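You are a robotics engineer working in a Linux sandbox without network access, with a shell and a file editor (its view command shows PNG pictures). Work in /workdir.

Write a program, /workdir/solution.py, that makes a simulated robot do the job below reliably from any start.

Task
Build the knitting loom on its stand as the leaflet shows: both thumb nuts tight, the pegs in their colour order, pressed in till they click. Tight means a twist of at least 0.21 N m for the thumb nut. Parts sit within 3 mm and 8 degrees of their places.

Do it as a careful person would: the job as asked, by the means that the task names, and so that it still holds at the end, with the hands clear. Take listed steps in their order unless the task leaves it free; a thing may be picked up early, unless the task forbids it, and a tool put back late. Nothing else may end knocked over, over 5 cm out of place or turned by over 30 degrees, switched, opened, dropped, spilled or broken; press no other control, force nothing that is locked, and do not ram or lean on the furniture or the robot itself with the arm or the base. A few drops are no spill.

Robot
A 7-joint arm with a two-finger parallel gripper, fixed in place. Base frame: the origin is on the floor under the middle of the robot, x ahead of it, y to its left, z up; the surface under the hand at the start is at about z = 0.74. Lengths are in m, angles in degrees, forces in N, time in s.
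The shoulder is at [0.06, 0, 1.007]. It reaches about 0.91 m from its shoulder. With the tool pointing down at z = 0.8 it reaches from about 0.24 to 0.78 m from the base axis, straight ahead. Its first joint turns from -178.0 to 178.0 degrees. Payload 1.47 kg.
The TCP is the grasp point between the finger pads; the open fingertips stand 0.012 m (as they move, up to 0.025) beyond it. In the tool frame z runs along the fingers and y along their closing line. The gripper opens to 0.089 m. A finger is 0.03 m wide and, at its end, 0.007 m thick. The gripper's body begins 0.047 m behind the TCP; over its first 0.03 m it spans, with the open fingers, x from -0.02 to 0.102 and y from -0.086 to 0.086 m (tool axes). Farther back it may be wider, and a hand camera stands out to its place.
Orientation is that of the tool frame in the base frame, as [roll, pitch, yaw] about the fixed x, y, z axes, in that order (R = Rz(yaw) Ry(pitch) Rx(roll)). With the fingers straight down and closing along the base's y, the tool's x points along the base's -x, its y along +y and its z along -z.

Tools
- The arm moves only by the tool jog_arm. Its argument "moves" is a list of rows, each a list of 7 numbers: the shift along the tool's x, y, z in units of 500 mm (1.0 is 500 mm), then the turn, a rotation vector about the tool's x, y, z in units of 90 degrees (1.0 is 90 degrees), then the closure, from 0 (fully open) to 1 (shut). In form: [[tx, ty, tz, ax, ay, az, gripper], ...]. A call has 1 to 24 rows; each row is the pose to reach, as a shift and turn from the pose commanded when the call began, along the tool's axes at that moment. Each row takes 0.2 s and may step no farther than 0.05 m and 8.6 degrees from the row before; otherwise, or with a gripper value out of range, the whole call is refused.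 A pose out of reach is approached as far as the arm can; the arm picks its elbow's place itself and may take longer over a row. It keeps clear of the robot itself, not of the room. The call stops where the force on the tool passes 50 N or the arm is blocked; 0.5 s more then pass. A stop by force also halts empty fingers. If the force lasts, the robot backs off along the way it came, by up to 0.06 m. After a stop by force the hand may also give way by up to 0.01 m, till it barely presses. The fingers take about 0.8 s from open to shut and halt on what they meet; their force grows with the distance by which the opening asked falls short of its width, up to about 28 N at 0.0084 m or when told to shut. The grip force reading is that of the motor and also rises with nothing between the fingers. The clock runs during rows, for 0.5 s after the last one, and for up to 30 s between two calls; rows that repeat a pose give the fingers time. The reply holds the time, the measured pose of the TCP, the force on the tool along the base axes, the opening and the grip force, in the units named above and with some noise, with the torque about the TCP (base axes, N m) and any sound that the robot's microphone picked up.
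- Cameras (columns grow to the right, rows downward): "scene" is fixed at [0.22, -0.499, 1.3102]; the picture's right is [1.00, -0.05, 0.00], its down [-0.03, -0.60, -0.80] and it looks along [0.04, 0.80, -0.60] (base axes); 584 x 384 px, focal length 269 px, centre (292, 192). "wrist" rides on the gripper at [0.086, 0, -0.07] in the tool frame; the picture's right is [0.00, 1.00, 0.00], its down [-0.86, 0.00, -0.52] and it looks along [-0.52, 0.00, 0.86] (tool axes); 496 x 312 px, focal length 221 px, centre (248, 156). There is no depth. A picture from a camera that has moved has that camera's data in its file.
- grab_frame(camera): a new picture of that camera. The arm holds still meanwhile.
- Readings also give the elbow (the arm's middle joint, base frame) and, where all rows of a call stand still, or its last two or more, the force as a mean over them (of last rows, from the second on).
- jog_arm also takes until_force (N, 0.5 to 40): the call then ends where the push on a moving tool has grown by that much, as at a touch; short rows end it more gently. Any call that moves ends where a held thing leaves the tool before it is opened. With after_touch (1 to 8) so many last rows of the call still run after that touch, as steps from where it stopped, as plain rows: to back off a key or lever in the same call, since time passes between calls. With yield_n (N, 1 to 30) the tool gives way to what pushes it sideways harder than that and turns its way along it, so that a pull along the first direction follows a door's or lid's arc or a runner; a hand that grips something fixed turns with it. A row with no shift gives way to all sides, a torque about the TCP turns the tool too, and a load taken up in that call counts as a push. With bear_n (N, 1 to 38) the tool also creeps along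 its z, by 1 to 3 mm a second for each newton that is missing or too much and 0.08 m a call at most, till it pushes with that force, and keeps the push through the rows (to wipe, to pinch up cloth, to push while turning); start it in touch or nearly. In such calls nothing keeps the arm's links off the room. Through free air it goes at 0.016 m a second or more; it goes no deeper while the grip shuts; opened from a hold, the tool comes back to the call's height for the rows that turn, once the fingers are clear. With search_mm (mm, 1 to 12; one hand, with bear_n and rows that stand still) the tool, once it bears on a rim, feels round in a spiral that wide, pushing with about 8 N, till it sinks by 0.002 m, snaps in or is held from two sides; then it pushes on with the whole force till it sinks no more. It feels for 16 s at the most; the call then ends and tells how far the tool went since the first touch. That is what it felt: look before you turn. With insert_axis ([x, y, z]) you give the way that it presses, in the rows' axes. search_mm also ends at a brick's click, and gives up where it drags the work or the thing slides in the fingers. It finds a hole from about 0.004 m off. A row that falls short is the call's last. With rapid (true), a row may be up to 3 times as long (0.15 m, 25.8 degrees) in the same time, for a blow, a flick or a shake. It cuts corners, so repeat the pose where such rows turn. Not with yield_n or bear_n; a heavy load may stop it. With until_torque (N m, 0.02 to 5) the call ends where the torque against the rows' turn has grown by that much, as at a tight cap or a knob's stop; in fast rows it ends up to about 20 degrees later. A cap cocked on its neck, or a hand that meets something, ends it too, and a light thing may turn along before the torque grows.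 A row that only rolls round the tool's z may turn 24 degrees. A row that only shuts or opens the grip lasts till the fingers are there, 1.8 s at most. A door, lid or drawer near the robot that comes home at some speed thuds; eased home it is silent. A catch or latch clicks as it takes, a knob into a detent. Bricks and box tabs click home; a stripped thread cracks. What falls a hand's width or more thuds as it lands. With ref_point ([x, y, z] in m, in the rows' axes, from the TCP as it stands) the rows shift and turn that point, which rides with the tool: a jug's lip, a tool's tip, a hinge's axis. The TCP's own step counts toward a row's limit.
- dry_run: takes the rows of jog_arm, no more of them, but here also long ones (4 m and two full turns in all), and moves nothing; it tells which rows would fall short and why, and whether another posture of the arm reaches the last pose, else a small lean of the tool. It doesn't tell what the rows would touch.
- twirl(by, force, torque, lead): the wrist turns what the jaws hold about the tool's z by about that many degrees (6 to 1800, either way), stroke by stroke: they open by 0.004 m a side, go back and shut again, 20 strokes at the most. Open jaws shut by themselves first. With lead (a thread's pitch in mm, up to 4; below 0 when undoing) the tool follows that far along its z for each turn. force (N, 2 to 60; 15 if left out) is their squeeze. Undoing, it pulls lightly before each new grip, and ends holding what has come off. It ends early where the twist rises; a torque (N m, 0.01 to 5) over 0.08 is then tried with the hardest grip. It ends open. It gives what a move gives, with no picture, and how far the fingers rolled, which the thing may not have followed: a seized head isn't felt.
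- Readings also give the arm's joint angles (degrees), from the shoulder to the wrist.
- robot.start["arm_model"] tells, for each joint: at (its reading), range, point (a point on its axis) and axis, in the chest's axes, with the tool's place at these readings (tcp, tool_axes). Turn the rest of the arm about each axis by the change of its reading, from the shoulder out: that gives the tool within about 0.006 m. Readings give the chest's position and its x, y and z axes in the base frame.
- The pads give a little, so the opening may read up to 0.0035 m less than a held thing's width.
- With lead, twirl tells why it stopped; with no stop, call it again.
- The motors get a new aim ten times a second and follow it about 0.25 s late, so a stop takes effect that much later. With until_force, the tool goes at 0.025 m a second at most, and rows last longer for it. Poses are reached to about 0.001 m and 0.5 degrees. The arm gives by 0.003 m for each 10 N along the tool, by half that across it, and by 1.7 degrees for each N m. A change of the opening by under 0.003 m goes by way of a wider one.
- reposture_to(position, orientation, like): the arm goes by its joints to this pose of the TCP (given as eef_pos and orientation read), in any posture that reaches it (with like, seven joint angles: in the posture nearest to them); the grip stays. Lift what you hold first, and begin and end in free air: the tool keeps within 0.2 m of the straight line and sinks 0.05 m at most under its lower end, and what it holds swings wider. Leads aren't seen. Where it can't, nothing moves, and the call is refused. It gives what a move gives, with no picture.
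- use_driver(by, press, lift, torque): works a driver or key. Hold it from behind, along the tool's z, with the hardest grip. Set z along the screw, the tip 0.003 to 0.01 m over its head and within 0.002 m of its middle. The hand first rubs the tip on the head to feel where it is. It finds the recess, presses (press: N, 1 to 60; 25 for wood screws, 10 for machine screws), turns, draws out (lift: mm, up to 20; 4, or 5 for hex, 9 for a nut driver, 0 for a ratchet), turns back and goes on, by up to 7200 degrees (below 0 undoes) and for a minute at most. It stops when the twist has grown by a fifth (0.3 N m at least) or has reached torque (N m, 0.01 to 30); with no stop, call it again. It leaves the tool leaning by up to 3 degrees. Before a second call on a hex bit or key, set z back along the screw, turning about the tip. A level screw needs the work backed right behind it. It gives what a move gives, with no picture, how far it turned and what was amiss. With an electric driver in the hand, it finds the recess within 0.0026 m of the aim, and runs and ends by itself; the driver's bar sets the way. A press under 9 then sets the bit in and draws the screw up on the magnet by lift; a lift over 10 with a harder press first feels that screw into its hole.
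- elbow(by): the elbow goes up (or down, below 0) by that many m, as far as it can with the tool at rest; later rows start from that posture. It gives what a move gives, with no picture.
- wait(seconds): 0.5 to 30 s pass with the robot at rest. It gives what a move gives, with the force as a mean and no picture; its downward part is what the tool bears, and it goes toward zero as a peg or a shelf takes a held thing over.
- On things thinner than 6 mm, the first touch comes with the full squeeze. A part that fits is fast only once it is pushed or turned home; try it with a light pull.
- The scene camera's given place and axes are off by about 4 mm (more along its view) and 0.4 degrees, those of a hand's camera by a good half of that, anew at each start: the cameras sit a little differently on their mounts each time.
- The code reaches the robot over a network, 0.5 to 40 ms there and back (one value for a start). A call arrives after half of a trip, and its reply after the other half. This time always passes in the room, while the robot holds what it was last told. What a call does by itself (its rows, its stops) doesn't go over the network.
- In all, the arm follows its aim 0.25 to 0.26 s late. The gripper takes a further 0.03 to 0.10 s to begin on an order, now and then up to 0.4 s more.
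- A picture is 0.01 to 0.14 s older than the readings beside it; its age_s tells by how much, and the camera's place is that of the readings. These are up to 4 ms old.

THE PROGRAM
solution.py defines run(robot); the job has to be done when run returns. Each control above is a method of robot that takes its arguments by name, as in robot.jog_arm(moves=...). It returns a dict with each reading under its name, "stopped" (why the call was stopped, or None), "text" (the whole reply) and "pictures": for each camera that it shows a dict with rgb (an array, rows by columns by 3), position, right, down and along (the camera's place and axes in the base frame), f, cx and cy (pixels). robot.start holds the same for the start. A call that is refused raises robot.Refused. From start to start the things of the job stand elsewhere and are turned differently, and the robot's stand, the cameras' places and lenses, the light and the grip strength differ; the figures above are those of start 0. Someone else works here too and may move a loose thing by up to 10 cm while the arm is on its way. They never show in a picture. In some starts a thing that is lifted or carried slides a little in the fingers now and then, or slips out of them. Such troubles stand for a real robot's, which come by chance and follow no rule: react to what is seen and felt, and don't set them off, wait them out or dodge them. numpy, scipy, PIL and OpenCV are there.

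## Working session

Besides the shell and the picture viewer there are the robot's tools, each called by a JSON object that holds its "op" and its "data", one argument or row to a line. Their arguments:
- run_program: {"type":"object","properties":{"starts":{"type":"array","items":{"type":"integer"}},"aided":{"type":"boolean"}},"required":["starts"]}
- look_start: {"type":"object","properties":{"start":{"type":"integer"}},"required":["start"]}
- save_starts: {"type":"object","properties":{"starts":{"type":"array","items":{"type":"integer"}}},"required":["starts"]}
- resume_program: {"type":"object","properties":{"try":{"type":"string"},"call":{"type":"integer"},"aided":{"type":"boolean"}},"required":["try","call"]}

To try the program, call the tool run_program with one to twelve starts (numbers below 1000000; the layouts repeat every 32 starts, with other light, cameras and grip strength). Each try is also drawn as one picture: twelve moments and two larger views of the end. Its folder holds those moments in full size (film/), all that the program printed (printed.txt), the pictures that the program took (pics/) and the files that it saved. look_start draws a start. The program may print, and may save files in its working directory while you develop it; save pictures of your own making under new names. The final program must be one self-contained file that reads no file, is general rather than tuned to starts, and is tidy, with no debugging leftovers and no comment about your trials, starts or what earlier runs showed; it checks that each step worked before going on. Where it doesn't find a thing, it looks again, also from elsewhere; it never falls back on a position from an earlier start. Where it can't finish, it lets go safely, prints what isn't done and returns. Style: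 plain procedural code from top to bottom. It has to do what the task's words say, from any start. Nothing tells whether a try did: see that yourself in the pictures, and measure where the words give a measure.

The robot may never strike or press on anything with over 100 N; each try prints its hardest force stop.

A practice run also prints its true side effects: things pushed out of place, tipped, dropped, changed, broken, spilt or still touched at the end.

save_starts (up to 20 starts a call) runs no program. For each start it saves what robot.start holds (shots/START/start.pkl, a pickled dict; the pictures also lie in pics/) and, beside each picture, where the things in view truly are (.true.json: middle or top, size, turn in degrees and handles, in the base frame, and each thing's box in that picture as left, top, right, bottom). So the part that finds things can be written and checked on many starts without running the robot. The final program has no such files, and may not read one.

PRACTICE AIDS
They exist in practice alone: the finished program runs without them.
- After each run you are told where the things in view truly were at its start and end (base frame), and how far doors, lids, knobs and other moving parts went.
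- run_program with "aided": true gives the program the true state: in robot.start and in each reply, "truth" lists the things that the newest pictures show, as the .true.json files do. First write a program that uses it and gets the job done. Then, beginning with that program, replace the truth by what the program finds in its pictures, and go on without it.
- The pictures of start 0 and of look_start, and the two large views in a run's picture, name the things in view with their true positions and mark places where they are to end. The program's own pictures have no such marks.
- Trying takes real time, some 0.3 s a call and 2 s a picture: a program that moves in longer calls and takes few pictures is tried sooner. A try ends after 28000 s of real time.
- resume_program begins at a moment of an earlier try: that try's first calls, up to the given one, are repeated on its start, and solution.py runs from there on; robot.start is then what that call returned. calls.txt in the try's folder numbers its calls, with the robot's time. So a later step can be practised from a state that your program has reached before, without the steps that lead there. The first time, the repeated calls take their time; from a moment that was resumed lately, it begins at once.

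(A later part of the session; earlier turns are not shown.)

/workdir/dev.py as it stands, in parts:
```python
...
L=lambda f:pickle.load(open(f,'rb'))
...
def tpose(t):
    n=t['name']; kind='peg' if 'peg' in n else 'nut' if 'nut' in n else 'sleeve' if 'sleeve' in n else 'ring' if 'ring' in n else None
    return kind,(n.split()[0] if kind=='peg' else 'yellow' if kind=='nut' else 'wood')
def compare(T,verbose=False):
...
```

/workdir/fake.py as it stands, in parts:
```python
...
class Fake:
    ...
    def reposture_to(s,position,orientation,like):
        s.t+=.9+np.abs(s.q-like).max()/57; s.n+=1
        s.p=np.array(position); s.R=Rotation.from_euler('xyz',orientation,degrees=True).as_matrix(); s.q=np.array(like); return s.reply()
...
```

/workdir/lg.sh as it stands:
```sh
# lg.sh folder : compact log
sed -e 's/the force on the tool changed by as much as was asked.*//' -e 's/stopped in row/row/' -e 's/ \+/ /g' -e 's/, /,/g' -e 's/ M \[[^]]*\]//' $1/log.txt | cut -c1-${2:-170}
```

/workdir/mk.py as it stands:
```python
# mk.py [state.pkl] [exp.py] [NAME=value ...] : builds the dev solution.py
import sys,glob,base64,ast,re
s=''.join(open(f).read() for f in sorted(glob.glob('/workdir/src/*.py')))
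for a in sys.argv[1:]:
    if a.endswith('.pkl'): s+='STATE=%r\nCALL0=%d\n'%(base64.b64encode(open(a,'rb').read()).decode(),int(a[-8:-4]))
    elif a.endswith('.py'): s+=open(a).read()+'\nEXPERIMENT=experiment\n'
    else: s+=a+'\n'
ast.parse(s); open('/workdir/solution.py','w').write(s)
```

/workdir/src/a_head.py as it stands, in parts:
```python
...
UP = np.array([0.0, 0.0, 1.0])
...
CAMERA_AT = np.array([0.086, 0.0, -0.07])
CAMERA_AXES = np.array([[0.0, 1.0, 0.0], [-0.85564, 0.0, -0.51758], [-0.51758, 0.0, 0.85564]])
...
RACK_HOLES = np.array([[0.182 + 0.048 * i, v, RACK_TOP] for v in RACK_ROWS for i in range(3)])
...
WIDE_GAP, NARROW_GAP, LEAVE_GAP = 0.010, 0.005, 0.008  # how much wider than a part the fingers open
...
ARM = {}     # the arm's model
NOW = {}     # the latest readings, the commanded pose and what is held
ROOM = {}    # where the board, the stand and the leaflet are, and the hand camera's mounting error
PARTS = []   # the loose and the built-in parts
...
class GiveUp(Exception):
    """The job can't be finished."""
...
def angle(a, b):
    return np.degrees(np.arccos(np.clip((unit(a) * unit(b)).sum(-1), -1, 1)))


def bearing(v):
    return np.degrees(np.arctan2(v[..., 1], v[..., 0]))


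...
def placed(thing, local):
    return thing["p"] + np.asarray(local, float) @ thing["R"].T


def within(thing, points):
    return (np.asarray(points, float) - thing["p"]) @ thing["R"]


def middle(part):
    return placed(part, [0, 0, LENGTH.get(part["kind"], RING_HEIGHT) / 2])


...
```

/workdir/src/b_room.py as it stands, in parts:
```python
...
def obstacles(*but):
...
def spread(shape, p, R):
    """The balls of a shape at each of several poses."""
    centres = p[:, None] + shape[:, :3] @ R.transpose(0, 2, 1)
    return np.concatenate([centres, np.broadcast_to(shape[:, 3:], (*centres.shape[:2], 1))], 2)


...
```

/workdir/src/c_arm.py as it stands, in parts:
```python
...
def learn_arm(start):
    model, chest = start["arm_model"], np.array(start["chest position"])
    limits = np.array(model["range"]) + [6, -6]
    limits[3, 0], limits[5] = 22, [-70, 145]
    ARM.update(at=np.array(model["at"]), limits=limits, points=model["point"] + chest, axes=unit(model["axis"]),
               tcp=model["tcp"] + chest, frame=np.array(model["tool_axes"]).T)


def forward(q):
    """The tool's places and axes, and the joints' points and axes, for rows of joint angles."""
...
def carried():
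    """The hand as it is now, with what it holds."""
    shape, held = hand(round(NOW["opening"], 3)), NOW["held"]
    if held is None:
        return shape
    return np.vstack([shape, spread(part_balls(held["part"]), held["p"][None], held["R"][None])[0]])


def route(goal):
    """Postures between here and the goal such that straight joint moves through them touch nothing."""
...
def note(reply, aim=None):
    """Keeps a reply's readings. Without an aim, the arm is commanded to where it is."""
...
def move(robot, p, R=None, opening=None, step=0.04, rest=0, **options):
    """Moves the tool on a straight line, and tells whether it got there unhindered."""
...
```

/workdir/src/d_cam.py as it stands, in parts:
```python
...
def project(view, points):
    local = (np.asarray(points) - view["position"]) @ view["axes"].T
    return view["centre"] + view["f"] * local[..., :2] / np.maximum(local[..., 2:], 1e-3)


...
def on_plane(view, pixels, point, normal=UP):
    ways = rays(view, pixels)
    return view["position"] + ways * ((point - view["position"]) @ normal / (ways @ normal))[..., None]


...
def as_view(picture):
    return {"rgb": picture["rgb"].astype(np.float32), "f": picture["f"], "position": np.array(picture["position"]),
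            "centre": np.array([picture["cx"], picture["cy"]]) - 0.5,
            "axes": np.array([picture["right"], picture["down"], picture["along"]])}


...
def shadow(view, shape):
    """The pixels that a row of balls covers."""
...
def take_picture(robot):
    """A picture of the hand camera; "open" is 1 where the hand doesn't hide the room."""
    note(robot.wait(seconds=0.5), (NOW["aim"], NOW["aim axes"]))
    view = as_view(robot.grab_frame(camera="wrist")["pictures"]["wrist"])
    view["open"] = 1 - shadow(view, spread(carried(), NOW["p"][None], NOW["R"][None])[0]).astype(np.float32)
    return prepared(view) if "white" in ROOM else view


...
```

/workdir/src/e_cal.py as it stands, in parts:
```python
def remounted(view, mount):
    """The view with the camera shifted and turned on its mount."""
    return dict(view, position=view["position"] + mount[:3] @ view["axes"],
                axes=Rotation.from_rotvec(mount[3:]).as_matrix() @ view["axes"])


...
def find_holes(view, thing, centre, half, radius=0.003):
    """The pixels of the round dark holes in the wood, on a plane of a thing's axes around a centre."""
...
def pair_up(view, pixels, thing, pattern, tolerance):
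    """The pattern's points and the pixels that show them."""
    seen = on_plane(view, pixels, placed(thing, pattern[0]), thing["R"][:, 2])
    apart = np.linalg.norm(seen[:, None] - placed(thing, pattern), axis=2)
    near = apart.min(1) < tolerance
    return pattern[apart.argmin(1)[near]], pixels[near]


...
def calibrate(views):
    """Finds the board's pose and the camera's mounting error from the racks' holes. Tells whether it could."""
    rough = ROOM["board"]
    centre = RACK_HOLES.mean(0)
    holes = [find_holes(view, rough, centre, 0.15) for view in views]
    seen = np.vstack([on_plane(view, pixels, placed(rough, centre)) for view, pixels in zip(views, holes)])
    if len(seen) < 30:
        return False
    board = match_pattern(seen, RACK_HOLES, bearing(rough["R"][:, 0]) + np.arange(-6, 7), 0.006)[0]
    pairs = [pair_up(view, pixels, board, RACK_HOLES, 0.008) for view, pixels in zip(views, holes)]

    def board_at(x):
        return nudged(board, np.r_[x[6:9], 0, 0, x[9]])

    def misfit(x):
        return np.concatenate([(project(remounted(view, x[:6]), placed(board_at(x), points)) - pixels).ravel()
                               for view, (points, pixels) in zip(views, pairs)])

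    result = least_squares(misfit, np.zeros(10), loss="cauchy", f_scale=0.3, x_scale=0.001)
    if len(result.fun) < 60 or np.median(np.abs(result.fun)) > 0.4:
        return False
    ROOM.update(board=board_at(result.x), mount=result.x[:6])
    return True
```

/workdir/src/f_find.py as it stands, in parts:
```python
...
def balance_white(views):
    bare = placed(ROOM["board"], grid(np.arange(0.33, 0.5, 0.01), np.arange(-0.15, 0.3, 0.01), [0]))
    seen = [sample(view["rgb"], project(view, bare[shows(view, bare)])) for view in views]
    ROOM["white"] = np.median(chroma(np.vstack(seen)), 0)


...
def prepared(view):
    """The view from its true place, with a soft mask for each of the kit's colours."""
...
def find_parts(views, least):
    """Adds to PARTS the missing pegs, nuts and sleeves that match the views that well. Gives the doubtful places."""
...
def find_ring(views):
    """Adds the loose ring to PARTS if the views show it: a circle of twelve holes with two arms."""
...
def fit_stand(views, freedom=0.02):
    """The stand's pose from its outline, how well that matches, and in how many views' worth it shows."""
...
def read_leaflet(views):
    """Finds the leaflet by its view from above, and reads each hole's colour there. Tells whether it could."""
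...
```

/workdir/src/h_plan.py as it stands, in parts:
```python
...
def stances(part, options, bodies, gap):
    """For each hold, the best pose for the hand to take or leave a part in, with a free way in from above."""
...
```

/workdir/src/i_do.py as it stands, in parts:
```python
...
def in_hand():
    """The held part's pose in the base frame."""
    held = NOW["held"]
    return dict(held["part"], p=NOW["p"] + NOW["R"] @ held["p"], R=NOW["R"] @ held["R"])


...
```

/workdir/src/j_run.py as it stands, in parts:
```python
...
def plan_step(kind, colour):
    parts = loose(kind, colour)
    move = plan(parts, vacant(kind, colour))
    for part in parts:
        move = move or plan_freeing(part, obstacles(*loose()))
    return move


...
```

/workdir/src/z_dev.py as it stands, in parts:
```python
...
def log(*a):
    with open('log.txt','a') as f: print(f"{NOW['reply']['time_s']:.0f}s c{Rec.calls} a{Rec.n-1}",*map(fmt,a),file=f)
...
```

```bash
cd /workdir && cat > t20.py <<'E'
from dev import *
import re
for f in sys.argv[1:]:
    print(f); learn_arm(L(f+'/start.pkl')); off=[]
    fs=sorted(glob.glob(f+'/a*.pkl'),key=lambda s:int(re.findall(r'a(\d+)\.pkl',s)[0]))
    for g in fs:
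        d=L(g)
        if not d['truth'] or 'white' not in d['room'] or not d['parts']: continue
        ROOM.update(d['room']); NOW.update(d['now']); h=NOW['held']
        if not off:
            for t in d['truth']:
                k,c=tpose(t); m=[middle(p)-t['centre'] for p in d['parts'] if p['kind']==k and p['colour']==c and np.linalg.norm(middle(p)-t['centre'])<.006]
                off+=m[:1]
            if len(off)<5: off=[]; continue
            O=np.median(off,0); print(' offset',O*1000)
        if h is None: continue
        me=in_hand(); ts=[t for t in d['truth'] if tpose(t)==(me['kind'],me['colour'])]
        t=min(ts,key=lambda t:np.linalg.norm(middle(me)-t['centre']),default=None)
        if t is None or np.linalg.norm(middle(me)-t['centre'])>.03: print(' ',g[-7:-4],me['kind'],'not listed'); continue
        print(' ',g[-7:-4],me['kind'],h['lean'],((t['centre']+O-middle(me))@NOW['R']*1000).round(1),'tilt',t['tilt'],round(angle(me['R'][:,2],UP),1),'w',NOW['opening'])
E
python3 t20.py runs/023_start*
```

```text
runs/023_start64
 offset [ 1.0308 -0.9575  0.3752]
  a23 sleeve 0 [-1.6  2.  -0.3] tilt 0 0.2 w 0.0187
  a24 sleeve 0 [-1.4  1.  -1.1] tilt 0 0.1 w 0.0187
  a30 sleeve 0 [ 0.3  1.5 -1.3] tilt 1 0.2 w 0.0199
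  a31 sleeve 0 [ 0.4  1.7 -2.2] tilt 0 0.2 w 0.0199
  a32 sleeve 0 [-2.2 -0.1 -0.4] tilt 2 0.1 w 0.0199
  a36 sleeve 0 [ 1.   1.6 -1.2] tilt 0 0.1 w 0.0198
  a40 ring 0 [ 1.5 -1.  -0.6] tilt 1 0.1 w 0.0304
  a44 nut 0 [-0.   0.7 -0.4] tilt 0 0.1 w 0.0256
  a48 nut 0 [ 0.8  1.  -0.3] tilt 1 0.3 w 0.0277
  a49 nut 0 [ 0.9  0.9 -0.7] tilt 1 0.4 w 0.0277
  a53 peg 0 [-0.4  1.1 -1.4] tilt 2 0.0 w 0.0136
  a55 peg -30 [ 0.3  1.4 -0.3] tilt 1 0.1 w 0.0136
  a57 peg -60 [-1.1  1.8  0.4] tilt 91 90.0 w 0.0141
runs/023_start66
 offset [-0.8309  1.1655  0.3727]
  a21 sleeve 0 [-0.4 -1.9 -0.9] tilt 0 0.2 w 0.0198
  a25 sleeve 0 [ 2.2 -1.  -0.7] tilt 2 0.1 w 0.0189
  a26 sleeve 0 [ 2.  -1.6 -0.6] tilt 2 0.1 w 0.0189
  a30 ring 0 [ 1.1  1.3 -0.5] tilt 0 0.1 w 0.0303
  a34 nut 0 [ 1.9 -1.5  2.5] tilt 0 0.1 w 0.0261
  a35 nut 0 [ 0.7 -1.5  2.5] tilt 0 0.1 w 0.0261
  a39 nut 0 [-0.3 -1.2  1.1] tilt 0 0.2 w 0.0253
  a40 nut 0 [-0.7 -1.7  1.2] tilt 0 0.2 w 0.0253
  a41 nut 0 [0.1 0.5 0.2] tilt 2 0.2 w 0.0253
  a42 nut 0 [ 1.9  0.1 -0. ] tilt 3 0.1 w 0.0253
  a48 nut 0 [-1.  -1.1  1.3] tilt 0 0.0 w 0.0256
  a49 nut 0 [-0.5 -1.4  1.6] tilt 0 0.0 w 0.0256
  a53 peg 0 [ 1.4 -0.6 -0.9] tilt 1 0.1 w 0.0132
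  a54 peg 0 [ 1.4 -1.2 -0.2] tilt 1 0.1 w 0.0132
  a56 peg 0 [ 1.7 -0.5 -0.6] tilt 1 0.1 w 0.0134
runs/023_start71
 offset [-1.0415  1.0403  0.4606]
  a26 sleeve 0 [-0.1 -1.3 -1.2] tilt 1 0.2 w 0.0201
  a27 sleeve 0 [ 0.1 -1.5 -0.5] tilt 1 0.2 w 0.0201
  a28 sleeve 0 [ 2.  -0.6 -1.5] tilt 1 0.1 w 0.0187
  a34 sleeve 0 [-1.5 -0.8 -0.2] tilt 1 0.2 w 0.0186
  a38 sleeve 120 [ 1.  -1.2  1.1] tilt 179 179.9 w 0.0189
  a39 sleeve 120 [ 1.7 -1.2  1.2] tilt 179 179.8 w 0.0189
  a40 sleeve 120 [-0.1 -0.4 -0.5] tilt 179 179.7 w 0.0189
  a44 ring 0 [-1.5  0.9 -0.6] tilt 0 0.1 w 0.0305
  a45 ring 0 [ 0.1 -0.9 -2.7] tilt 1 0.4 w 0.0305
  a46 ring 0 [ 2.2  1.1 -0.6] tilt 3 0.1 w 0.0305
  a52 ring 0 [ 1.3  0.4 -0.3] tilt 0 0.0 w 0.0304
  a53 ring 0 [-2.1 -1.2 -2.5] tilt 3 3.3 w 0.0304
  a54 ring 0 [-0.2 -0.4 -0.8] tilt 3 3.1 w 0.0304
runs/023_start73
 offset [0.6825 1.0213 0.3719]
  a38 sleeve 0 [-0.4 -0.2  0. ] tilt 0 0.2 w 0.0204
  a42 sleeve -15 [ 2.  -0.4  0.5] tilt 2 0.1 w 0.0187
  a43 sleeve -15 [ 1.9 -0.7  0.4] tilt 2 0.2 w 0.0187
  a47 ring 0 [-0.5 -0.1 -0.9] tilt 0 0.1 w 0.0304
runs/023_start77
 offset [ 1.9636 -1.0249  0.3758]
  a21 sleeve 0 [ 0.5  2.2 -0.3] tilt 0 0.1 w 0.0186
  a25 sleeve 120 [2.2 1.7 1.4] tilt 178 179.7 w 0.0187
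  a26 sleeve 120 [1.6 1.9 1.7] tilt 178 179.7 w 0.0187
  a30 ring 0 [ 1.7  0.2 -1.3] tilt 0 0.2 w 0.0306
  a31 ring 0 [-2.  -2.2 -1.6] tilt 3 0.2 w 0.0306
  a37 ring 0 [ 3.2 -1.5 -0.1] tilt 0 0.1 w 0.0307
  a41 nut 0 [-1.5  2.2 -0.6] tilt 0 0.1 w 0.0269
  a47 nut 0 [1.6 2.1 0.1] tilt 1 0.1 w 0.0267
  a48 nut 0 [ 1.   1.9 -0.4] tilt 0 0.1 w 0.0263
  a52 nut 45 [-1.6  1.6  0.8] tilt 2 0.2 w 0.026
  a58 nut 0 [ 1.5  1.5 -0.9] tilt 0 0.1 w 0.0272
  a62 peg 0 [-0.1  1.8  0.1] tilt 1 0.1 w 0.0132
  a64 peg 0 [ 0.2  1.5 -0.4] tilt 2 0.2 w 0.0136
  a66 peg -15 [ 0.9  1.2 -0.6] tilt 2 0.0 w 0.0138
runs/023_start83
 offset [0.8979 0.3198 0.1631]
  a23 sleeve 0 [-0.5  0.  -1.1] tilt 1 0.1 w 0.0204
  a27 sleeve 0 [ 0.5  0.7 -0.3] tilt 1 0.2 w 0.0202
  a31 ring 0 [-0.1 -0.1  0.2] tilt 0 0.1 w 0.0307
  a35 nut 0 [ 0.4  0.7 -0.4] tilt 0 0.2 w 0.0275
  a39 nut 0 [ 0.8 -0.3 -0.7] tilt 0 0.1 w 0.0276
  a40 nut 0 [ 0.1  0.5 -0.5] tilt 0 0.2 w 0.0276
  a41 nut 0 [0.2 0.  0.2] tilt 1 0.1 w 0.0276
  a45 peg 0 [ 0.4 -0.1 -0.1] tilt 1 0.2 w 0.0133
  a47 peg -15 [ 0.6  0.1 -0.7] tilt 1 0.0 w 0.0136
  a49 peg -30 [ 0.3  0.1 -0.4] tilt 1 0.2 w 0.0137
  a51 peg 45 [ 0.1 -1.3  1.1] tilt 2 0.4 w 0.0113
  a53 peg 0 [0.8 1.2 0.5] tilt 1 0.1 w 0.0135
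```

```bash
cd /workdir && sh lg.sh runs/023_start64 | tail -14; sed -n 364,392p runs/023_start64/calls.txt | tr '\n' ';'; ls runs/023_start64/s*.pkl | tail -3
```

```text
772s c357 a55 down [-1.5 -0.8 -7.9] d=4.8 F [0.4,-0.4,4.7] w 0.01
774s c358 a55 press d=-1.0 F [-0.8,-1.5,11.4] w 0.01 heard: snap
777s c360 a55 open F [-0.4,-0.3,0.8] w 0.02
778s c361 a55 MOVE ppeg(0.131,-0.067,0.016 t87 az-145) lean -60 w 14 open 24 -> ppeg(0.055,0.064,0.109 t0 az-18) built 144 real 1411
785s c365 a56 confirm ppeg(0.131,-0.067,0.016 t87 az-145) [-0.58 -0.09 0. ] 0.00 0.93 0.97
790s c368 a56 at [ 0.4 0.2 -0. ] F [-0.1,0.4,-0.1] w 0.02
791s c369 a56 shut [0.4 0.2 0.1] F [-0.3,0.5,-1.0] w 0.01
795s c372 a56 TROUBLE the arm refused a move (it found no way there; nothing moved)
800s c376 a57 held (0.75 0.85 1.00) [ 0.95 1.76 -0.68] 1.84
806s c379 a57 lower d=0.8 F [0.5,-0.5,0.4] w 0.01 row 6: 
807s c380 a57 open F [-1.1,0.0,0.5] w 0.02
816s c388 a59 search 0 2 17
816s c388 a59 MOVE ppeg(-0.400,-0.089,0.007 t86 az122) lean -45 w 14 open 24 -> ppeg(0.055,0.064,0.109 t0 az-18) built 117 real 1470
820s c390 a59 TROUBLE the arm refused a move (it found no way there; nothing moved)
364 785.2 s wait;365 785.2 s grab_frame;366 788.1 s jog_arm;367 789.5 s jog_arm;368 790.2 s jog_arm;369 791.4 s jog_arm;370 792.7 s jog_arm;371 795.3 s reposture_to;372 796.1 s jog_arm;373 799.1 s reposture_to;374 800.1 s wait;375 800.2 s grab_frame;376 803.0 s jog_arm;377 803.8 s jog_arm;378 805.5 s jog_arm;379 806.6 s jog_arm;380 807.6 s jog_arm;381 808.9 s jog_arm;382 811.9 s reposture_to;383 812.9 s wait;384 812.9 s grab_frame;385 815.1 s reposture_to;386 816.2 s wait;387 816.2 s grab_frame;388 819.5 s jog_arm;runs/023_start64/s0388.pkl
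runs/023_start64/s0390.pkl
runs/023_start64/start.pkl
```

```bash
cd /workdir && cat > t21.py <<'E'
from dev import *
import re
def survey_views(f,n=18):
    st=L(f+'/start.pkl'); learn_arm(st); V=[]; T={}
    for k in range(n):
        d=L(f'{f}/a{k:02d}.pkl')
        if 'white' in d['room']: break
        NOW.update(d['now']); v=as_view(d['c']); v['open']=1-shadow(v,spread(carried(),NOW['p'][None],NOW['R'][None])[0]).astype(np.float32); v['tool']=(NOW['p'],NOW['R']); v['age']=d['c'].get('age_s'); V.append(v)
        if k==0: ROOM.clear(); ROOM.update(d['room'])
        for t in d['truth'] or []: T[t['name'],tuple(np.round(t['centre'],3))]=t
    return V,list(T.values())
if __name__=='__main__':
  for f in sys.argv[1:]:
    V,T=survey_views(f); calibrate(V); b=ROOM['board']; print(f,ROOM['mount']*1000,b['p'],bearing(b['R'][:,0]),[ (t['centre'],t['yaw']) for t in T if 'board' in t['name']][:1])
    for v in V:
        w=remounted(v,ROOM['mount']); px=find_holes(w,b,RACK_HOLES.mean(0),.15); pts,px=pair_up(w,px,b,RACK_HOLES,.004) if len(px) else ([],[])
        tool={'p':v['tool'][0],'R':v['tool'][1]}
        if len(pts): print('  yaw %.0f tilt %.0f n %d'%(bearing(-v['axes'][1]@b['R']),angle(v['axes'][2],-UP),len(pts)),((on_plane(w,px,placed(b,RACK_HOLES[0]))-placed(b,pts)).mean(0)@b['R']*1000).round(2),(within(tool,v['position'])*1000).round(2))
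E
OMP_NUM_THREADS=1 python3 t21.py runs/023_start77 runs/023_start66 runs/023_start83
```

```text
runs/023_start77 [-0.0982 -0.548   0.1718  1.3106 -0.0538  1.8286] [0.522  0.3171 0.7399] -45.00594221263043 [([0.522, 0.317, 0.751], -45.0)]
  yaw -180 tilt 0 n 11 [-0.17  0.01  0.  ] [ 84.68   0.37 -70.96]
  yaw 32 tilt 31 n 8 [ 0.05 -0.06  0.  ] [ 87.2    0.5  -70.09]
  yaw 45 tilt 5 n 8 [-0.03  0.13  0.  ] [ 87.18   0.93 -69.93]
  yaw 90 tilt 5 n 2 [ 0.07 -0.19  0.  ] [ 85.92   1.77 -70.02]
  yaw 164 tilt 25 n 10 [0.07 0.   0.  ] [ 84.05   0.96 -70.27]
  yaw 141 tilt 37 n 11 [ 0.11 -0.11  0.  ] [ 84.9    1.34 -70.45]
  yaw 90 tilt 7 n 3 [ 0.03 -0.13  0.  ] [ 86.15   1.83 -70.18]
  yaw 146 tilt 9 n 1 [-0.1  -0.05  0.  ] [ 84.51   1.59 -70.62]
  yaw 45 tilt 9 n 11 [0.   0.12 0.  ] [ 86.92   0.64 -69.23]
  yaw 95 tilt 9 n 12 [-0.04 -0.01  0.  ] [ 86.14   1.61 -70.01]
  yaw 45 tilt 9 n 11 [-0.07 -0.07  0.  ] [ 86.7    0.64 -69.51]
  yaw 60 tilt 10 n 10 [0.04 0.07 0.  ] [ 86.38   1.25 -69.44]
runs/023_start66 [ 1.7089 -1.9359 -2.3439 -1.1478 -1.8394  1.7633] [0.4486 0.2485 0.7399] -44.9782052401217 []
  yaw -60 tilt 0 n 9 [-0.03  0.1   0.  ] [ 85.17   1.66 -70.43]
  yaw -60 tilt 0 n 4 [-0.07  0.16  0.  ] [ 84.96   1.52 -70.56]
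  yaw 17 tilt 31 n 10 [ 0.08 -0.06  0.  ] [ 83.75   0.17 -70.44]
  yaw 45 tilt 5 n 9 [-0.02  0.03  0.  ] [ 84.42  -1.3  -70.88]
  yaw 90 tilt 5 n 2 [-0.03 -0.09  0.  ] [ 85.56  -1.75 -70.29]
  yaw 164 tilt 25 n 11 [-0.08 -0.1   0.  ] [ 87.45  -0.67 -70.01]
  yaw 126 tilt 37 n 10 [0.08 0.24 0.  ] [ 86.54  -1.86 -69.91]
  yaw 90 tilt 8 n 3 [0.1  0.04 0.  ] [ 85.62  -1.69 -70.56]
  yaw 124 tilt 9 n 3 [ 0.09 -0.22  0.  ] [ 86.06  -1.56 -69.89]
  yaw 138 tilt 10 n 3 [-0.02 -0.03  0.  ] [ 86.3   -1.14 -69.37]
  yaw 60 tilt 9 n 11 [ 0.05 -0.    0.  ] [ 84.64  -1.35 -70.39]
runs/023_start83 [-1.2328  0.1429 -2.0595 -0.5264  1.8979  0.2589] [0.4861 0.4246 0.7396] -45.08080160998221 [([0.486, 0.423, 0.751], -45.0)]
  yaw -180 tilt 0 n 1 [-0.12 -0.43  0.  ] [ 85.52   1.39 -70.3 ]
  yaw 165 tilt 0 n 12 [0.   0.12 0.  ] [ 85.84   1.25 -69.88]
  yaw 32 tilt 30 n 10 [-0.05  0.07  0.  ] [ 86.44  -0.5  -69.64]
  yaw 60 tilt 5 n 11 [ 0.24 -0.18  0.  ] [ 86.3   -0.27 -69.56]
  yaw 90 tilt 5 n 3 [-0.49  0.15  0.  ] [ 86.59   0.22 -69.34]
  yaw 164 tilt 25 n 10 [0.08 0.17 0.  ] [ 85.78   1.23 -70.  ]
  yaw 126 tilt 37 n 10 [-0.02 -0.11  0.  ] [ 85.79   0.36 -69.28]
  yaw 90 tilt 7 n 5 [-0.07 -0.32  0.  ] [ 86.65   0.04 -69.48]
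  yaw 167 tilt 9 n 1 [ 0.03 -0.47  0.  ] [ 85.53   1.47 -70.26]
  yaw 174 tilt 9 n 11 [-0.13 -0.12  0.  ] [ 85.42   1.13 -70.11]
  yaw -158 tilt 9 n 12 [ 0.1  -0.21  0.  ] [ 84.97   0.85 -70.27]
  yaw 177 tilt 9 n 8 [0.06 0.13 0.  ] [ 85.18   1.01 -70.23]
```

```bash
cd /workdir && cat > t22.py <<'E'
exec(open('t21.py').read().split("if __name__")[0])
for f in sys.argv[1:]:
    V,T=survey_views(f); rough=dict(ROOM['board'])
    # regress given-minus-nominal as tool const + world const
    A=np.vstack([np.hstack([v['tool'][1],np.eye(3)]) for v in V])
    y=np.concatenate([v['position']-v['tool'][0]-v['tool'][1]@CAMERA_AT for v in V]); x=np.linalg.lstsq(A,y,rcond=None)[0]
    y2=np.concatenate([Rotation.from_matrix(v['axes'].T@CAMERA_AXES@v['tool'][1].T).as_rotvec() for v in V]); x2=np.linalg.lstsq(A,y2,rcond=None)[0]
    print(f,'pos tool/world',x*1000,'res %.2f'%((A@x-y).std()*1000),'rot',x2*1000,'res %.2f'%((A@x2-y2).std()*1000))
    tb=[t['centre'] for t in T if 'board' in t['name']][:1]
    for mode in (0,1,2):
        W=[dict(v,position=v['tool'][0]+v['tool'][1]@CAMERA_AT if mode else v['position'],axes=CAMERA_AXES@v['tool'][1].T if mode==2 else v['axes']) for v in V]
        ROOM['board']=rough; calibrate(W); b=ROOM['board']; E=[]
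        for v in W:
            w=remounted(v,ROOM['mount']); px=find_holes(w,b,RACK_HOLES.mean(0),.15)
            if len(px): pts,px=pair_up(w,px,b,RACK_HOLES,.004); E+=list(project(w,placed(b,pts))-px)
        print('  ',mode,ROOM['mount']*1000,b['p'],tb,'rms %.3f'%np.sqrt(np.mean(np.square(E))))
E
OMP_NUM_THREADS=1 python3 t22.py runs/023_start*
```

```text
runs/023_start64 pos tool/world [-0.3146 -0.0004 -0.3229  0.8042 -1.3983 -0.0732] res 0.14 rot [-0.0215  0.5793 -0.1209  1.4451 -0.1821 -0.1627] res 0.46
   0 [ 0.408  -1.9856  3.2689  0.4578 -2.9162  2.1591] [0.5212 0.2464 0.7399] [[0.522, 0.246, 0.751]] rms 0.124
   1 [ 0.2439 -1.585   3.0319  0.5311 -3.6741  2.4706] [0.5204 0.2477 0.7399] [[0.522, 0.246, 0.751]] rms 0.156
   2 [ 0.494  -1.5396  2.9625 -0.2689 -2.5347  2.144 ] [0.5204 0.2474 0.74  ] [[0.522, 0.246, 0.751]] rms 0.171
runs/023_start66 pos tool/world [-0.2694  0.018  -0.3125 -1.3651  1.1449 -0.1369] res 0.14 rot [-0.0256  0.4409 -0.0008  0.1252 -1.5478 -0.5511] res 0.48
   0 [ 1.7089 -1.9359 -2.3439 -1.1478 -1.8394  1.7633] [0.4486 0.2485 0.7399] [] rms 0.101
   1 [ 1.7566 -1.6457 -2.5261 -0.785  -2.0589  0.8728] [0.4502 0.2474 0.7399] [] rms 0.123
   2 [ 1.5591 -1.6014 -2.9991 -1.8235 -2.5606  0.5964] [0.4498 0.2474 0.7402] [] rms 0.179
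runs/023_start71 pos tool/world [-0.3016  0.0517 -0.2094 -1.0796  0.7839  0.0032] res 0.15 rot [ 0.4177  0.3048 -0.3004  1.1211 -0.0494  0.1222] res 0.53
   0 [-1.2871 -2.3302 -1.5271 -1.0521 -0.1069 -0.4016] [0.4132 0.3546 0.74  ] [] rms 0.100
   1 [-1.1599 -1.8212 -1.7939 -1.5655  0.2303  0.1365] [0.4142 0.3538 0.7402] [] rms 0.131
   2 [-1.2174 -1.9191 -1.5542 -1.9594 -0.1722  0.5805] [0.4142 0.3536 0.7398] [] rms 0.136
runs/023_start73 pos tool/world [ 0.709   0.014   0.1578  0.6328  1.2128 -0.1514] res 0.12 rot [-0.0705  0.9036 -0.1663 -0.841  -0.4795 -0.9494] res 0.51
   0 [ 0.6129  4.1228 -2.9898  1.7118  0.7353  0.4323] [0.4859 0.284  0.7399] [[0.486, 0.281, 0.751]] rms 0.109
   1 [ 0.6171  3.3673 -3.2848  1.9075  0.4644  0.3682] [0.4854 0.2828 0.74  ] [[0.486, 0.281, 0.751]] rms 0.110
   2 [ 0.2111  3.3806 -3.2486  1.1981 -0.848   0.2305] [0.485  0.2829 0.74  ] [[0.486, 0.281, 0.751]] rms 0.135
runs/023_start77 pos tool/world [-0.3265  0.0036 -0.4163  1.5311 -0.8112 -0.1331] res 0.17 rot [ 0.3533  0.618  -0.3265 -0.7426 -0.2487 -1.171 ] res 0.48
   0 [-0.0982 -0.548   0.1718  1.3106 -0.0538  1.8286] [0.522  0.3171 0.7399] [[0.522, 0.317, 0.751]] rms 0.090
   1 [ 0.1585 -0.1376  0.1938  0.9759  0.5649  2.7463] [0.5204 0.3178 0.7397] [[0.522, 0.317, 0.751]] rms 0.131
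   2 [-0.1834 -0.1179  0.0891  0.1591 -0.2524  2.1919] [0.5203 0.318  0.7397] [[0.522, 0.317, 0.751]] rms 0.170
runs/023_start83 pos tool/world [-0.1465  0.0513 -0.6298  1.0245  0.6725 -0.5384] res 0.15 rot [-0.0487  0.3078 -0.0786 -2.4162  1.1506 -0.3445] res 0.53
   0 [-1.2328  0.1429 -2.0595 -0.5264  1.8979  0.2589] [0.4861 0.4246 0.7396] [[0.486, 0.423, 0.751]] rms 0.171
   1 [-1.0393  0.2085 -2.3261  0.7551  2.3933  0.3245] [0.4852 0.4239 0.74  ] [[0.486, 0.423, 0.751]] rms 0.196
   2 [-1.1118  0.355  -2.2943  0.4807  2.2434  1.244 ] [0.4851 0.4242 0.7402] [[0.486, 0.423, 0.751]] rms 0.111
```

```bash
cd /workdir && python3 - <<'E'
s=open('src/e_cal.py').read()
s=s.replace('''def remounted(view, mount):
    """The view with the camera shifted and turned on its mount."""
    return dict(view, position=view["position"] + mount[:3] @ view["axes"],
                axes=Rotation.from_rotvec(mount[3:]).as_matrix() @ view["axes"])
''','''def find_bias(views):
    """The shift and turn, fixed in the room, by which the camera's stated pose differs from the tool's readings."""
    slopes = np.vstack([np.hstack([view["tool"]["R"], np.eye(3)]) for view in views])
    shifts = [view["position"] - placed(view["tool"], CAMERA_AT) for view in views]
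    turns = Rotation.from_matrix([view["axes"].T @ CAMERA_AXES @ view["tool"]["R"].T for view in views]).as_rotvec()
    return np.linalg.lstsq(slopes, np.column_stack([np.ravel(shifts), turns.ravel()]), rcond=None)[0][3:].T


def remounted(view, mount):
    """The view without that bias, and with the camera shifted and turned on its mount."""
    shift, spin = ROOM["bias"]
    axes = view["axes"] @ Rotation.from_rotvec(spin).as_matrix()
    return dict(view, position=view["position"] - shift + mount[:3] @ axes,
                axes=Rotation.from_rotvec(mount[3:]).as_matrix() @ axes)
''')
s=s.replace('''    rough = ROOM["board"]
    centre = RACK''','''    rough, ROOM["bias"] = ROOM["board"], find_bias(views)
    centre = RACK''')
open('src/e_cal.py','w').write(s)
s=open('src/d_cam.py').read()
s=s.replace('''    view["open"] = 1 - shadow(''','''    view["tool"] = {"p": NOW["p"], "R": NOW["R"]}
    view["open"] = 1 - shadow(''')
open('src/d_cam.py','w').write(s)
s=open('t21.py').read().replace("v['tool']=(NOW['p'],NOW['R'])","v['tool']={'p':NOW['p'],'R':NOW['R']}")
open('t21.py','w').write(s)
E
cat > t22.py <<'E'
exec(open('t21.py').read().split("if __name__")[0])
for f in sys.argv[1:]:
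    V,T=survey_views(f,22); calibrate(V); b=ROOM['board']; E=[]
    for v in V:
        w=remounted(v,ROOM['mount']); px=find_holes(w,b,RACK_HOLES.mean(0),.15)
        if len(px): pts,px=pair_up(w,px,b,RACK_HOLES,.004); E+=list(project(w,placed(b,pts))-px)
    balance_white(V); V=[prepared(v) for v in V]; PARTS.clear(); read_leaflet(V); ROOM['stand']=fit_stand(V)[0]; find_ring(V); find_parts(V,.7)
    T0=[t for t in T]; o,e=compare(T0)
    print(f,ROOM['mount']*1000,b['p'],'rms %.3f'%np.sqrt(np.mean(np.square(E))),'mean err',e.mean(0).round(2),'sd',e.std(0).round(2),o,within(b,ROOM['stand']['p'])*1000)
E
export OMP_NUM_THREADS=1; (python3 t22.py runs/023_start6* runs/023_start71 > tmp/a.txt & python3 t22.py runs/023_start7[37] runs/023_start8* > tmp/b.txt; wait); cat tmp/a.txt tmp/b.txt
cat > t23.py <<'E'
from dev import *
def state(f):
    A,R_,P,N=L(f); ARM.update(A); ROOM.clear(); ROOM.update(R_); PARTS[:]=P; NOW.update(N)
if __name__=='__main__':
    state('runs/023_start64/s0388.pkl'); m=plan_step('peg','pink'); NOW['opening']=m['take']['opening']
    print(NOW['q']); 
    for q in route(m['take']['q']): print(q.round(0),forward(q[None])[0],forward(q[None])[1][0][:,2])
    state('runs/023_start64/s0360.pkl'); m=plan_step('peg','pink'); NOW['opening']=.014; NOW['q']=m['take']['q']; NOW['held']=dict(m['take']['hold'],part=m['part'])
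    s=stances(m['goal'],[NOW['held']],obstacles(m['part']),LEAVE_GAP)[0]
    print(NOW['q']); 
    for q in route(s['q']): print(q.round(0),forward(q[None])[0],forward(q[None])[1][0][:,2])
    print(ARM['limits'].T)
E
python3 t23.py
```

```text
runs/023_start64 [ 0.569  -1.7856  3.2179 -0.4608 -2.1693  2.0694] [0.5203 0.2474 0.7399] rms 0.124 mean err [0.08 0.06 0.35 0.31] sd [0.37 0.45 0.24 0.62] [] [ 2.6276 50.0699 26.6255]
runs/023_start66 [ 1.657  -1.8588 -2.4657 -1.5674 -2.0019  1.3727] [0.4495 0.2473 0.7399] rms 0.086 mean err [0.19 0.02 0.44 0.09] sd [0.32 0.43 0.22 1.04] [] [ 1.7795 50.1662 26.5508]
runs/023_start71 [-1.2969 -2.2138 -1.6195 -1.647  -0.1666 -0.5312] [0.4143 0.3536 0.7399] rms 0.090 mean err [-0.01 -0.07  0.5  -0.01] sd [0.47 0.56 0.44 1.62] ['teal peg e[-0.1 -1.8  0.7] tilt 4/0'] [ 2.104  49.9741 26.5854]
runs/023_start73 [ 0.5618  3.7553 -2.9308  3.3272  0.6734 -0.1993] [0.4851 0.283  0.7399] rms 0.099 mean err [ 0.14  0.11  0.4  -0.03] sd [0.34 0.4  0.23 0.07] [] [ 1.7957 50.1291 26.5524]
runs/023_start77 [-0.2777 -0.6804  0.2285  1.8666 -0.6586  0.7214] [0.5203 0.3182 0.74  ] rms 0.087 mean err [ 0.28  0.01  0.61 -0.29] sd [0.35 0.44 0.41 0.98] [] [ 1.9509 50.2626 26.4972]
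runs/023_start83 [-1.1539 -0.1043 -1.9797  0.7933  2.499   0.9525] [0.4851 0.4242 0.7404] rms 0.118 mean err [0.05 0.09 0.85 0.24] sd [0.45 0.45 0.37 1.4 ] ['teal peg e[-0.1 -0.3  1.9] tilt 92/87'] [ 1.7355 50.9729 26.1473]
[104.9  14.7  -3.1 141.4 -87.5  51.  134.9]
[111. -13.   1. 164. -75.  57. 135.] [[0.1022 0.3181 0.8488]] [ 0.7214  0.3811 -0.5783]
[ 76.  24.  -0. 102.  -0.  96.  -1.] [[0.1515 0.3712 0.8816]] [-0.1478 -0.6453 -0.7495]
[ 76.  53.  -0.  62.  -0. 106.  -1.] [[0.1802 0.4877 0.8316]] [-0.1478 -0.6453 -0.7495]Traceback (most recent call last):
  File "/workdir/t23.py", line 8, in <module>
    state('runs/023_start64/s0360.pkl'); m=plan_step('peg','pink'); NOW['opening']=.014; NOW['q']=m['take']['q']; NOW['held']=dict(m['take']['hold'],part=m['part'])
    ~~~~~^^^^^^^^^^^^^^^^^^^^^^^^^^^^^^
  File "/workdir/t23.py", line 3, in state
    A,R_,P,N=L(f); ARM.update(A); ROOM.clear(); ROOM.update(R_); PARTS[:]=P; NOW.update(N)
             ~^^^
  File "/workdir/dev.py", line 5, in <lambda>
    L=lambda f:pickle.load(open(f,'rb'))
                           ~~~~^^^^^^^^
FileNotFoundError: [Errno 2] No such file or directory: 'runs/023_start64/s0360.pkl'
```

```bash
cd /workdir && sed -i 's/s0360/s0361/' t23.py && python3 t23.py | tail -7; grep -n -i refus runs/023_start64/calls.txt
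```

```text
[ 76.  24.  -0. 102.  -0.  96.  -1.] [[0.1515 0.3712 0.8816]] [-0.1478 -0.6453 -0.7495]
[ 76.  53.  -0.  62.  -0. 106.  -1.] [[0.1802 0.4877 0.8316]] [-0.1478 -0.6453 -0.7495]
[  26.4219    8.3298  -15.3867  138.7957  -41.349    10.9649 -119.2824]
[  4.  -3.  20. 138.  24.   7. -64.] [[0.5628 0.2084 0.9613]] [ 0.5497  0.291  -0.783 ]
[-12.  20.  34. 143.  -7. -38. -10.] [[0.5844 0.2395 0.9213]] [ 0.7375  0.454  -0.5   ]
[[-169. -110. -169.   22. -169.  -70. -169.]
 [ 169.  112.  169.  175.  169.  145.  169.]]
```

```bash
cd /workdir && cat > e2.py <<'E'
def begin(robot):
    def go(q):
        q=np.array(q,float); p,R=forward(q[None])[:2]
        try:
            r=robot.reposture_to(position=p[0].tolist(),like=q.tolist(),orientation=Rotation.from_matrix(R[0]).as_euler('xyz',degrees=True).tolist())
            note(r); log(q,p[0],'->',np.array(r['joint angles']),r['stopped'])
        except robot.Refused as e:
            log(q,p[0],'REFUSED',e)
            sh=(p[0]-NOW['p'])@NOW['R']; sp=Rotation.from_matrix(NOW['R'].T@R[0]).as_rotvec(degrees=True)
            try: log('   dry',robot.dry_run(moves=[[*(sh/.5),*(sp/90),0.8]])['text'][:600])
            except Exception as e: log('   dry',e)
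    move(robot,NOW['aim'],opening=.014,rest=1)
    go([30,-5,0,110,0,60,-100])
    go([4,-3,20,138,24,7,-64])
    go([-12,20,34,143,-7,-38,-10])
    go([4,-3,20,138,24,7,-64])
    go([-12,10,34,143,-7,-30,-10])
    go([-12,10,34,135,-7,-38,-10])
    go([-12,10,34,130,-7,-20,-10])
    go([-12,10,34,140,-7,-38,90])
    go([-12,10,34,140,-7,-38,160])
    go([30,-5,0,110,0,60,-100])
    go([105,5,-3,135,-87,51,135])
    go([111,-13,1,164,-75,57,135])
    go([105,5,-3,135,-87,51,135])
    go([111,-13,1,158,-75,57,135])
    go([111,-13,1,153,-75,57,135])
    go([111,-13,1,160,0,57,0])
    go([111,-13,1,164,0,57,0])
    go([111,-13,1,168,0,40,0])
    raise GiveUp('x')
def experiment(robot): pass
E
python3 mk.py e2.py
```

```text
(no output)
```

{"op": "run_program", "data": {
  "starts": [64],
  "aided": true
}}

```text
start 64: the program ran to its end; ended at 33 s after 23 calls; force stops 0; side effects: none; picture: runs/024_start64/film.png
truly, at the start (base frame, m): loom ring middle [0.272, 0.433, 0.756], turned -85.0 degrees; wooden sleeve middle [0.336, 0.201, 0.767], turned 173.0 degrees; wooden sleeve middle [0.587, -0.051, 0.767], turned 71.0 degrees; thumb nut middle [0.387, 0.13, 0.747], turned -67.0 degrees; thumb nut middle [0.426, 0.1, 0.747], turned -153.0 degrees; pink loom peg middle [0.841, 0.2, 0.763], turned -122.0 degrees; teal loom peg middle [0.682, -0.079, 0.763], turned 102.0 degrees; yellow loom peg middle [0.625, -0.006, 0.755], turned 58.0 degrees; pink loom peg middle [0.512, 0.018, 0.763], turned 52.0 degrees; teal loom peg middle [0.755, 0.056, 0.755], turned 123.0 degrees; yellow loom peg middle [0.7, 0.205, 0.755], turned -30.0 degrees; pink loom peg middle [0.454, 0.147, 0.755], turned 139.0 degrees; teal loom peg middle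 [0.877, 0.113, 0.763], turned -17.0 degrees; yellow loom peg middle [0.477, 0.041, 0.763], turned 146.0 degrees; pink loom peg middle [0.566, 0.107, 0.755], turned -100.0 degrees; teal loom peg middle [0.719, 0.261, 0.763], turned -42.0 degrees
truly, at the end (base frame, m): loom ring middle [0.272, 0.433, 0.756], turned -85.0 degrees; wooden sleeve middle [0.336, 0.201, 0.767], turned 173.0 degrees; wooden sleeve middle [0.587, -0.051, 0.767], turned 71.0 degrees; thumb nut middle [0.387, 0.13, 0.747], turned -67.0 degrees; thumb nut middle [0.426, 0.1, 0.747], turned -153.0 degrees; pink loom peg middle [0.841, 0.2, 0.763], turned -122.0 degrees; teal loom peg middle [0.682, -0.079, 0.763], turned 102.0 degrees; yellow loom peg middle [0.625, -0.006, 0.755], turned 58.0 degrees; teal loom peg middle [0.755, 0.056, 0.755], turned 123.0 degrees; teal loom peg middle [0.877, 0.113, 0.763], turned -17.0 degrees; pink loom peg middle [0.566, 0.107, 0.755], turned -100.0 degrees
Stopped: x
troubles 0
```

```bash
cd /workdir && cut -d' ' -f4- runs/024*/log.txt | sed 's/ \+/ /g'
```

```text
[ 30. -5. 0. 110. 0. 60. -100.] [0.51 0.26 1.07] -> [ 30.7 -4.9 -1. 109.9 0.3 60.1 -100.4] None
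[ 4. -3. 20. 138. 24. 7. -64.] [0.56 0.2 0.96] -> [ 13.2 -3. 10.7 138.3 22.8 6.5 -63.2] None
[-12. 20. 34. 143. -7. -38. -10.] [0.58 0.24 0.92] -> [-11.3 19.9 33.3 143. -6.9 -38. -9.6] None
[ 4. -3. 20. 138. 24. 7. -64.] [0.56 0.2 0.96] -> [ -1.9 -3.2 26. 138. 25.3 6.9 -65.1] None
[-12. 10. 34. 143. -7. -30. -10.] [0.59 0.24 0.96] -> [-12.6 10.1 34.6 143.1 -6.9 -30.1 -10.2] None
[-12. 10. 34. 135. -7. -38. -10.] [0.63 0.25 1.07] -> [-11.7 9.9 34. 135.1 -6.3 -37.9 -10.4] None
[-12. 10. 34. 130. -7. -20. -10.] [0.64 0.25 1.04] -> [-11.4 10. 33.5 130.2 -6.6 -20.4 -10.2] None
[-12. 10. 34. 140. -7. -38. 90.] [0.61 0.24 1.03] -> [-12.4 10. 34.5 140. -6.7 -38. 89.6] None
[-12. 10. 34. 140. -7. -38. 160.] [0.61 0.24 1.03] -> [-16.5 10.7 39.1 140.1 -5.6 -38.1 158.1] None
[ 30. -5. 0. 110. 0. 60. -100.] [0.51 0.26 1.07] -> [ 24.7 -5.1 5.1 110.1 0.4 59.9 -100.2] None
[105. 5. -3. 135. -87. 51. 135.] [0.1 0.51 0.91] -> [ 98.2 5.1 4. 134.9 -87.3 51.7 135.1] None
[111. -13. 1. 164. -75. 57. 135.] [0.11 0.32 0.85] REFUSED it found no way there; nothing moved
 dry would fall short: row 1 (row 1: the arm would meet the robot's body; short by 0.02 m and 1.0 degrees; no clear posture reaches the last pose from here; it does with the tool turned by [-6.0, -6.0, -12.0] degrees about the base axes)
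[105. 5. -3. 135. -87. 51. 135.] [0.1 0.51 0.91] -> [ 98.2 5.1 4. 134.9 -87.2 51.7 135. ] None
[111. -13. 1. 158. -75. 57. 135.] [0.09 0.36 0.88] -> [107.1 -13.1 4.7 158.2 -74.9 56.1 135.1] None
[111. -13. 1. 153. -75. 57. 135.] [0.07 0.39 0.91] -> [106.6 -13.1 5.4 153. -74.2 56.4 134.4] None
[111. -13. 1. 160. 0. 57. 0.] [-0.02 0.19 0.8 ] REFUSED it found no way there; nothing moved
 dry every row is in reach
[111. -13. 1. 164. 0. 57. 0.] [-0. 0.16 0.79] REFUSED it found no way there; nothing moved
 dry every row is in reach
[111. -13. 1. 168. 0. 40. 0.] [-0.02 0.19 0.77] REFUSED it found no way there; nothing moved
 dry would fall short: row 1 (row 1: the arm would meet the robot's body; short by 0.206 m and 82.0 degrees; no clear posture reaches the last pose from here)
```

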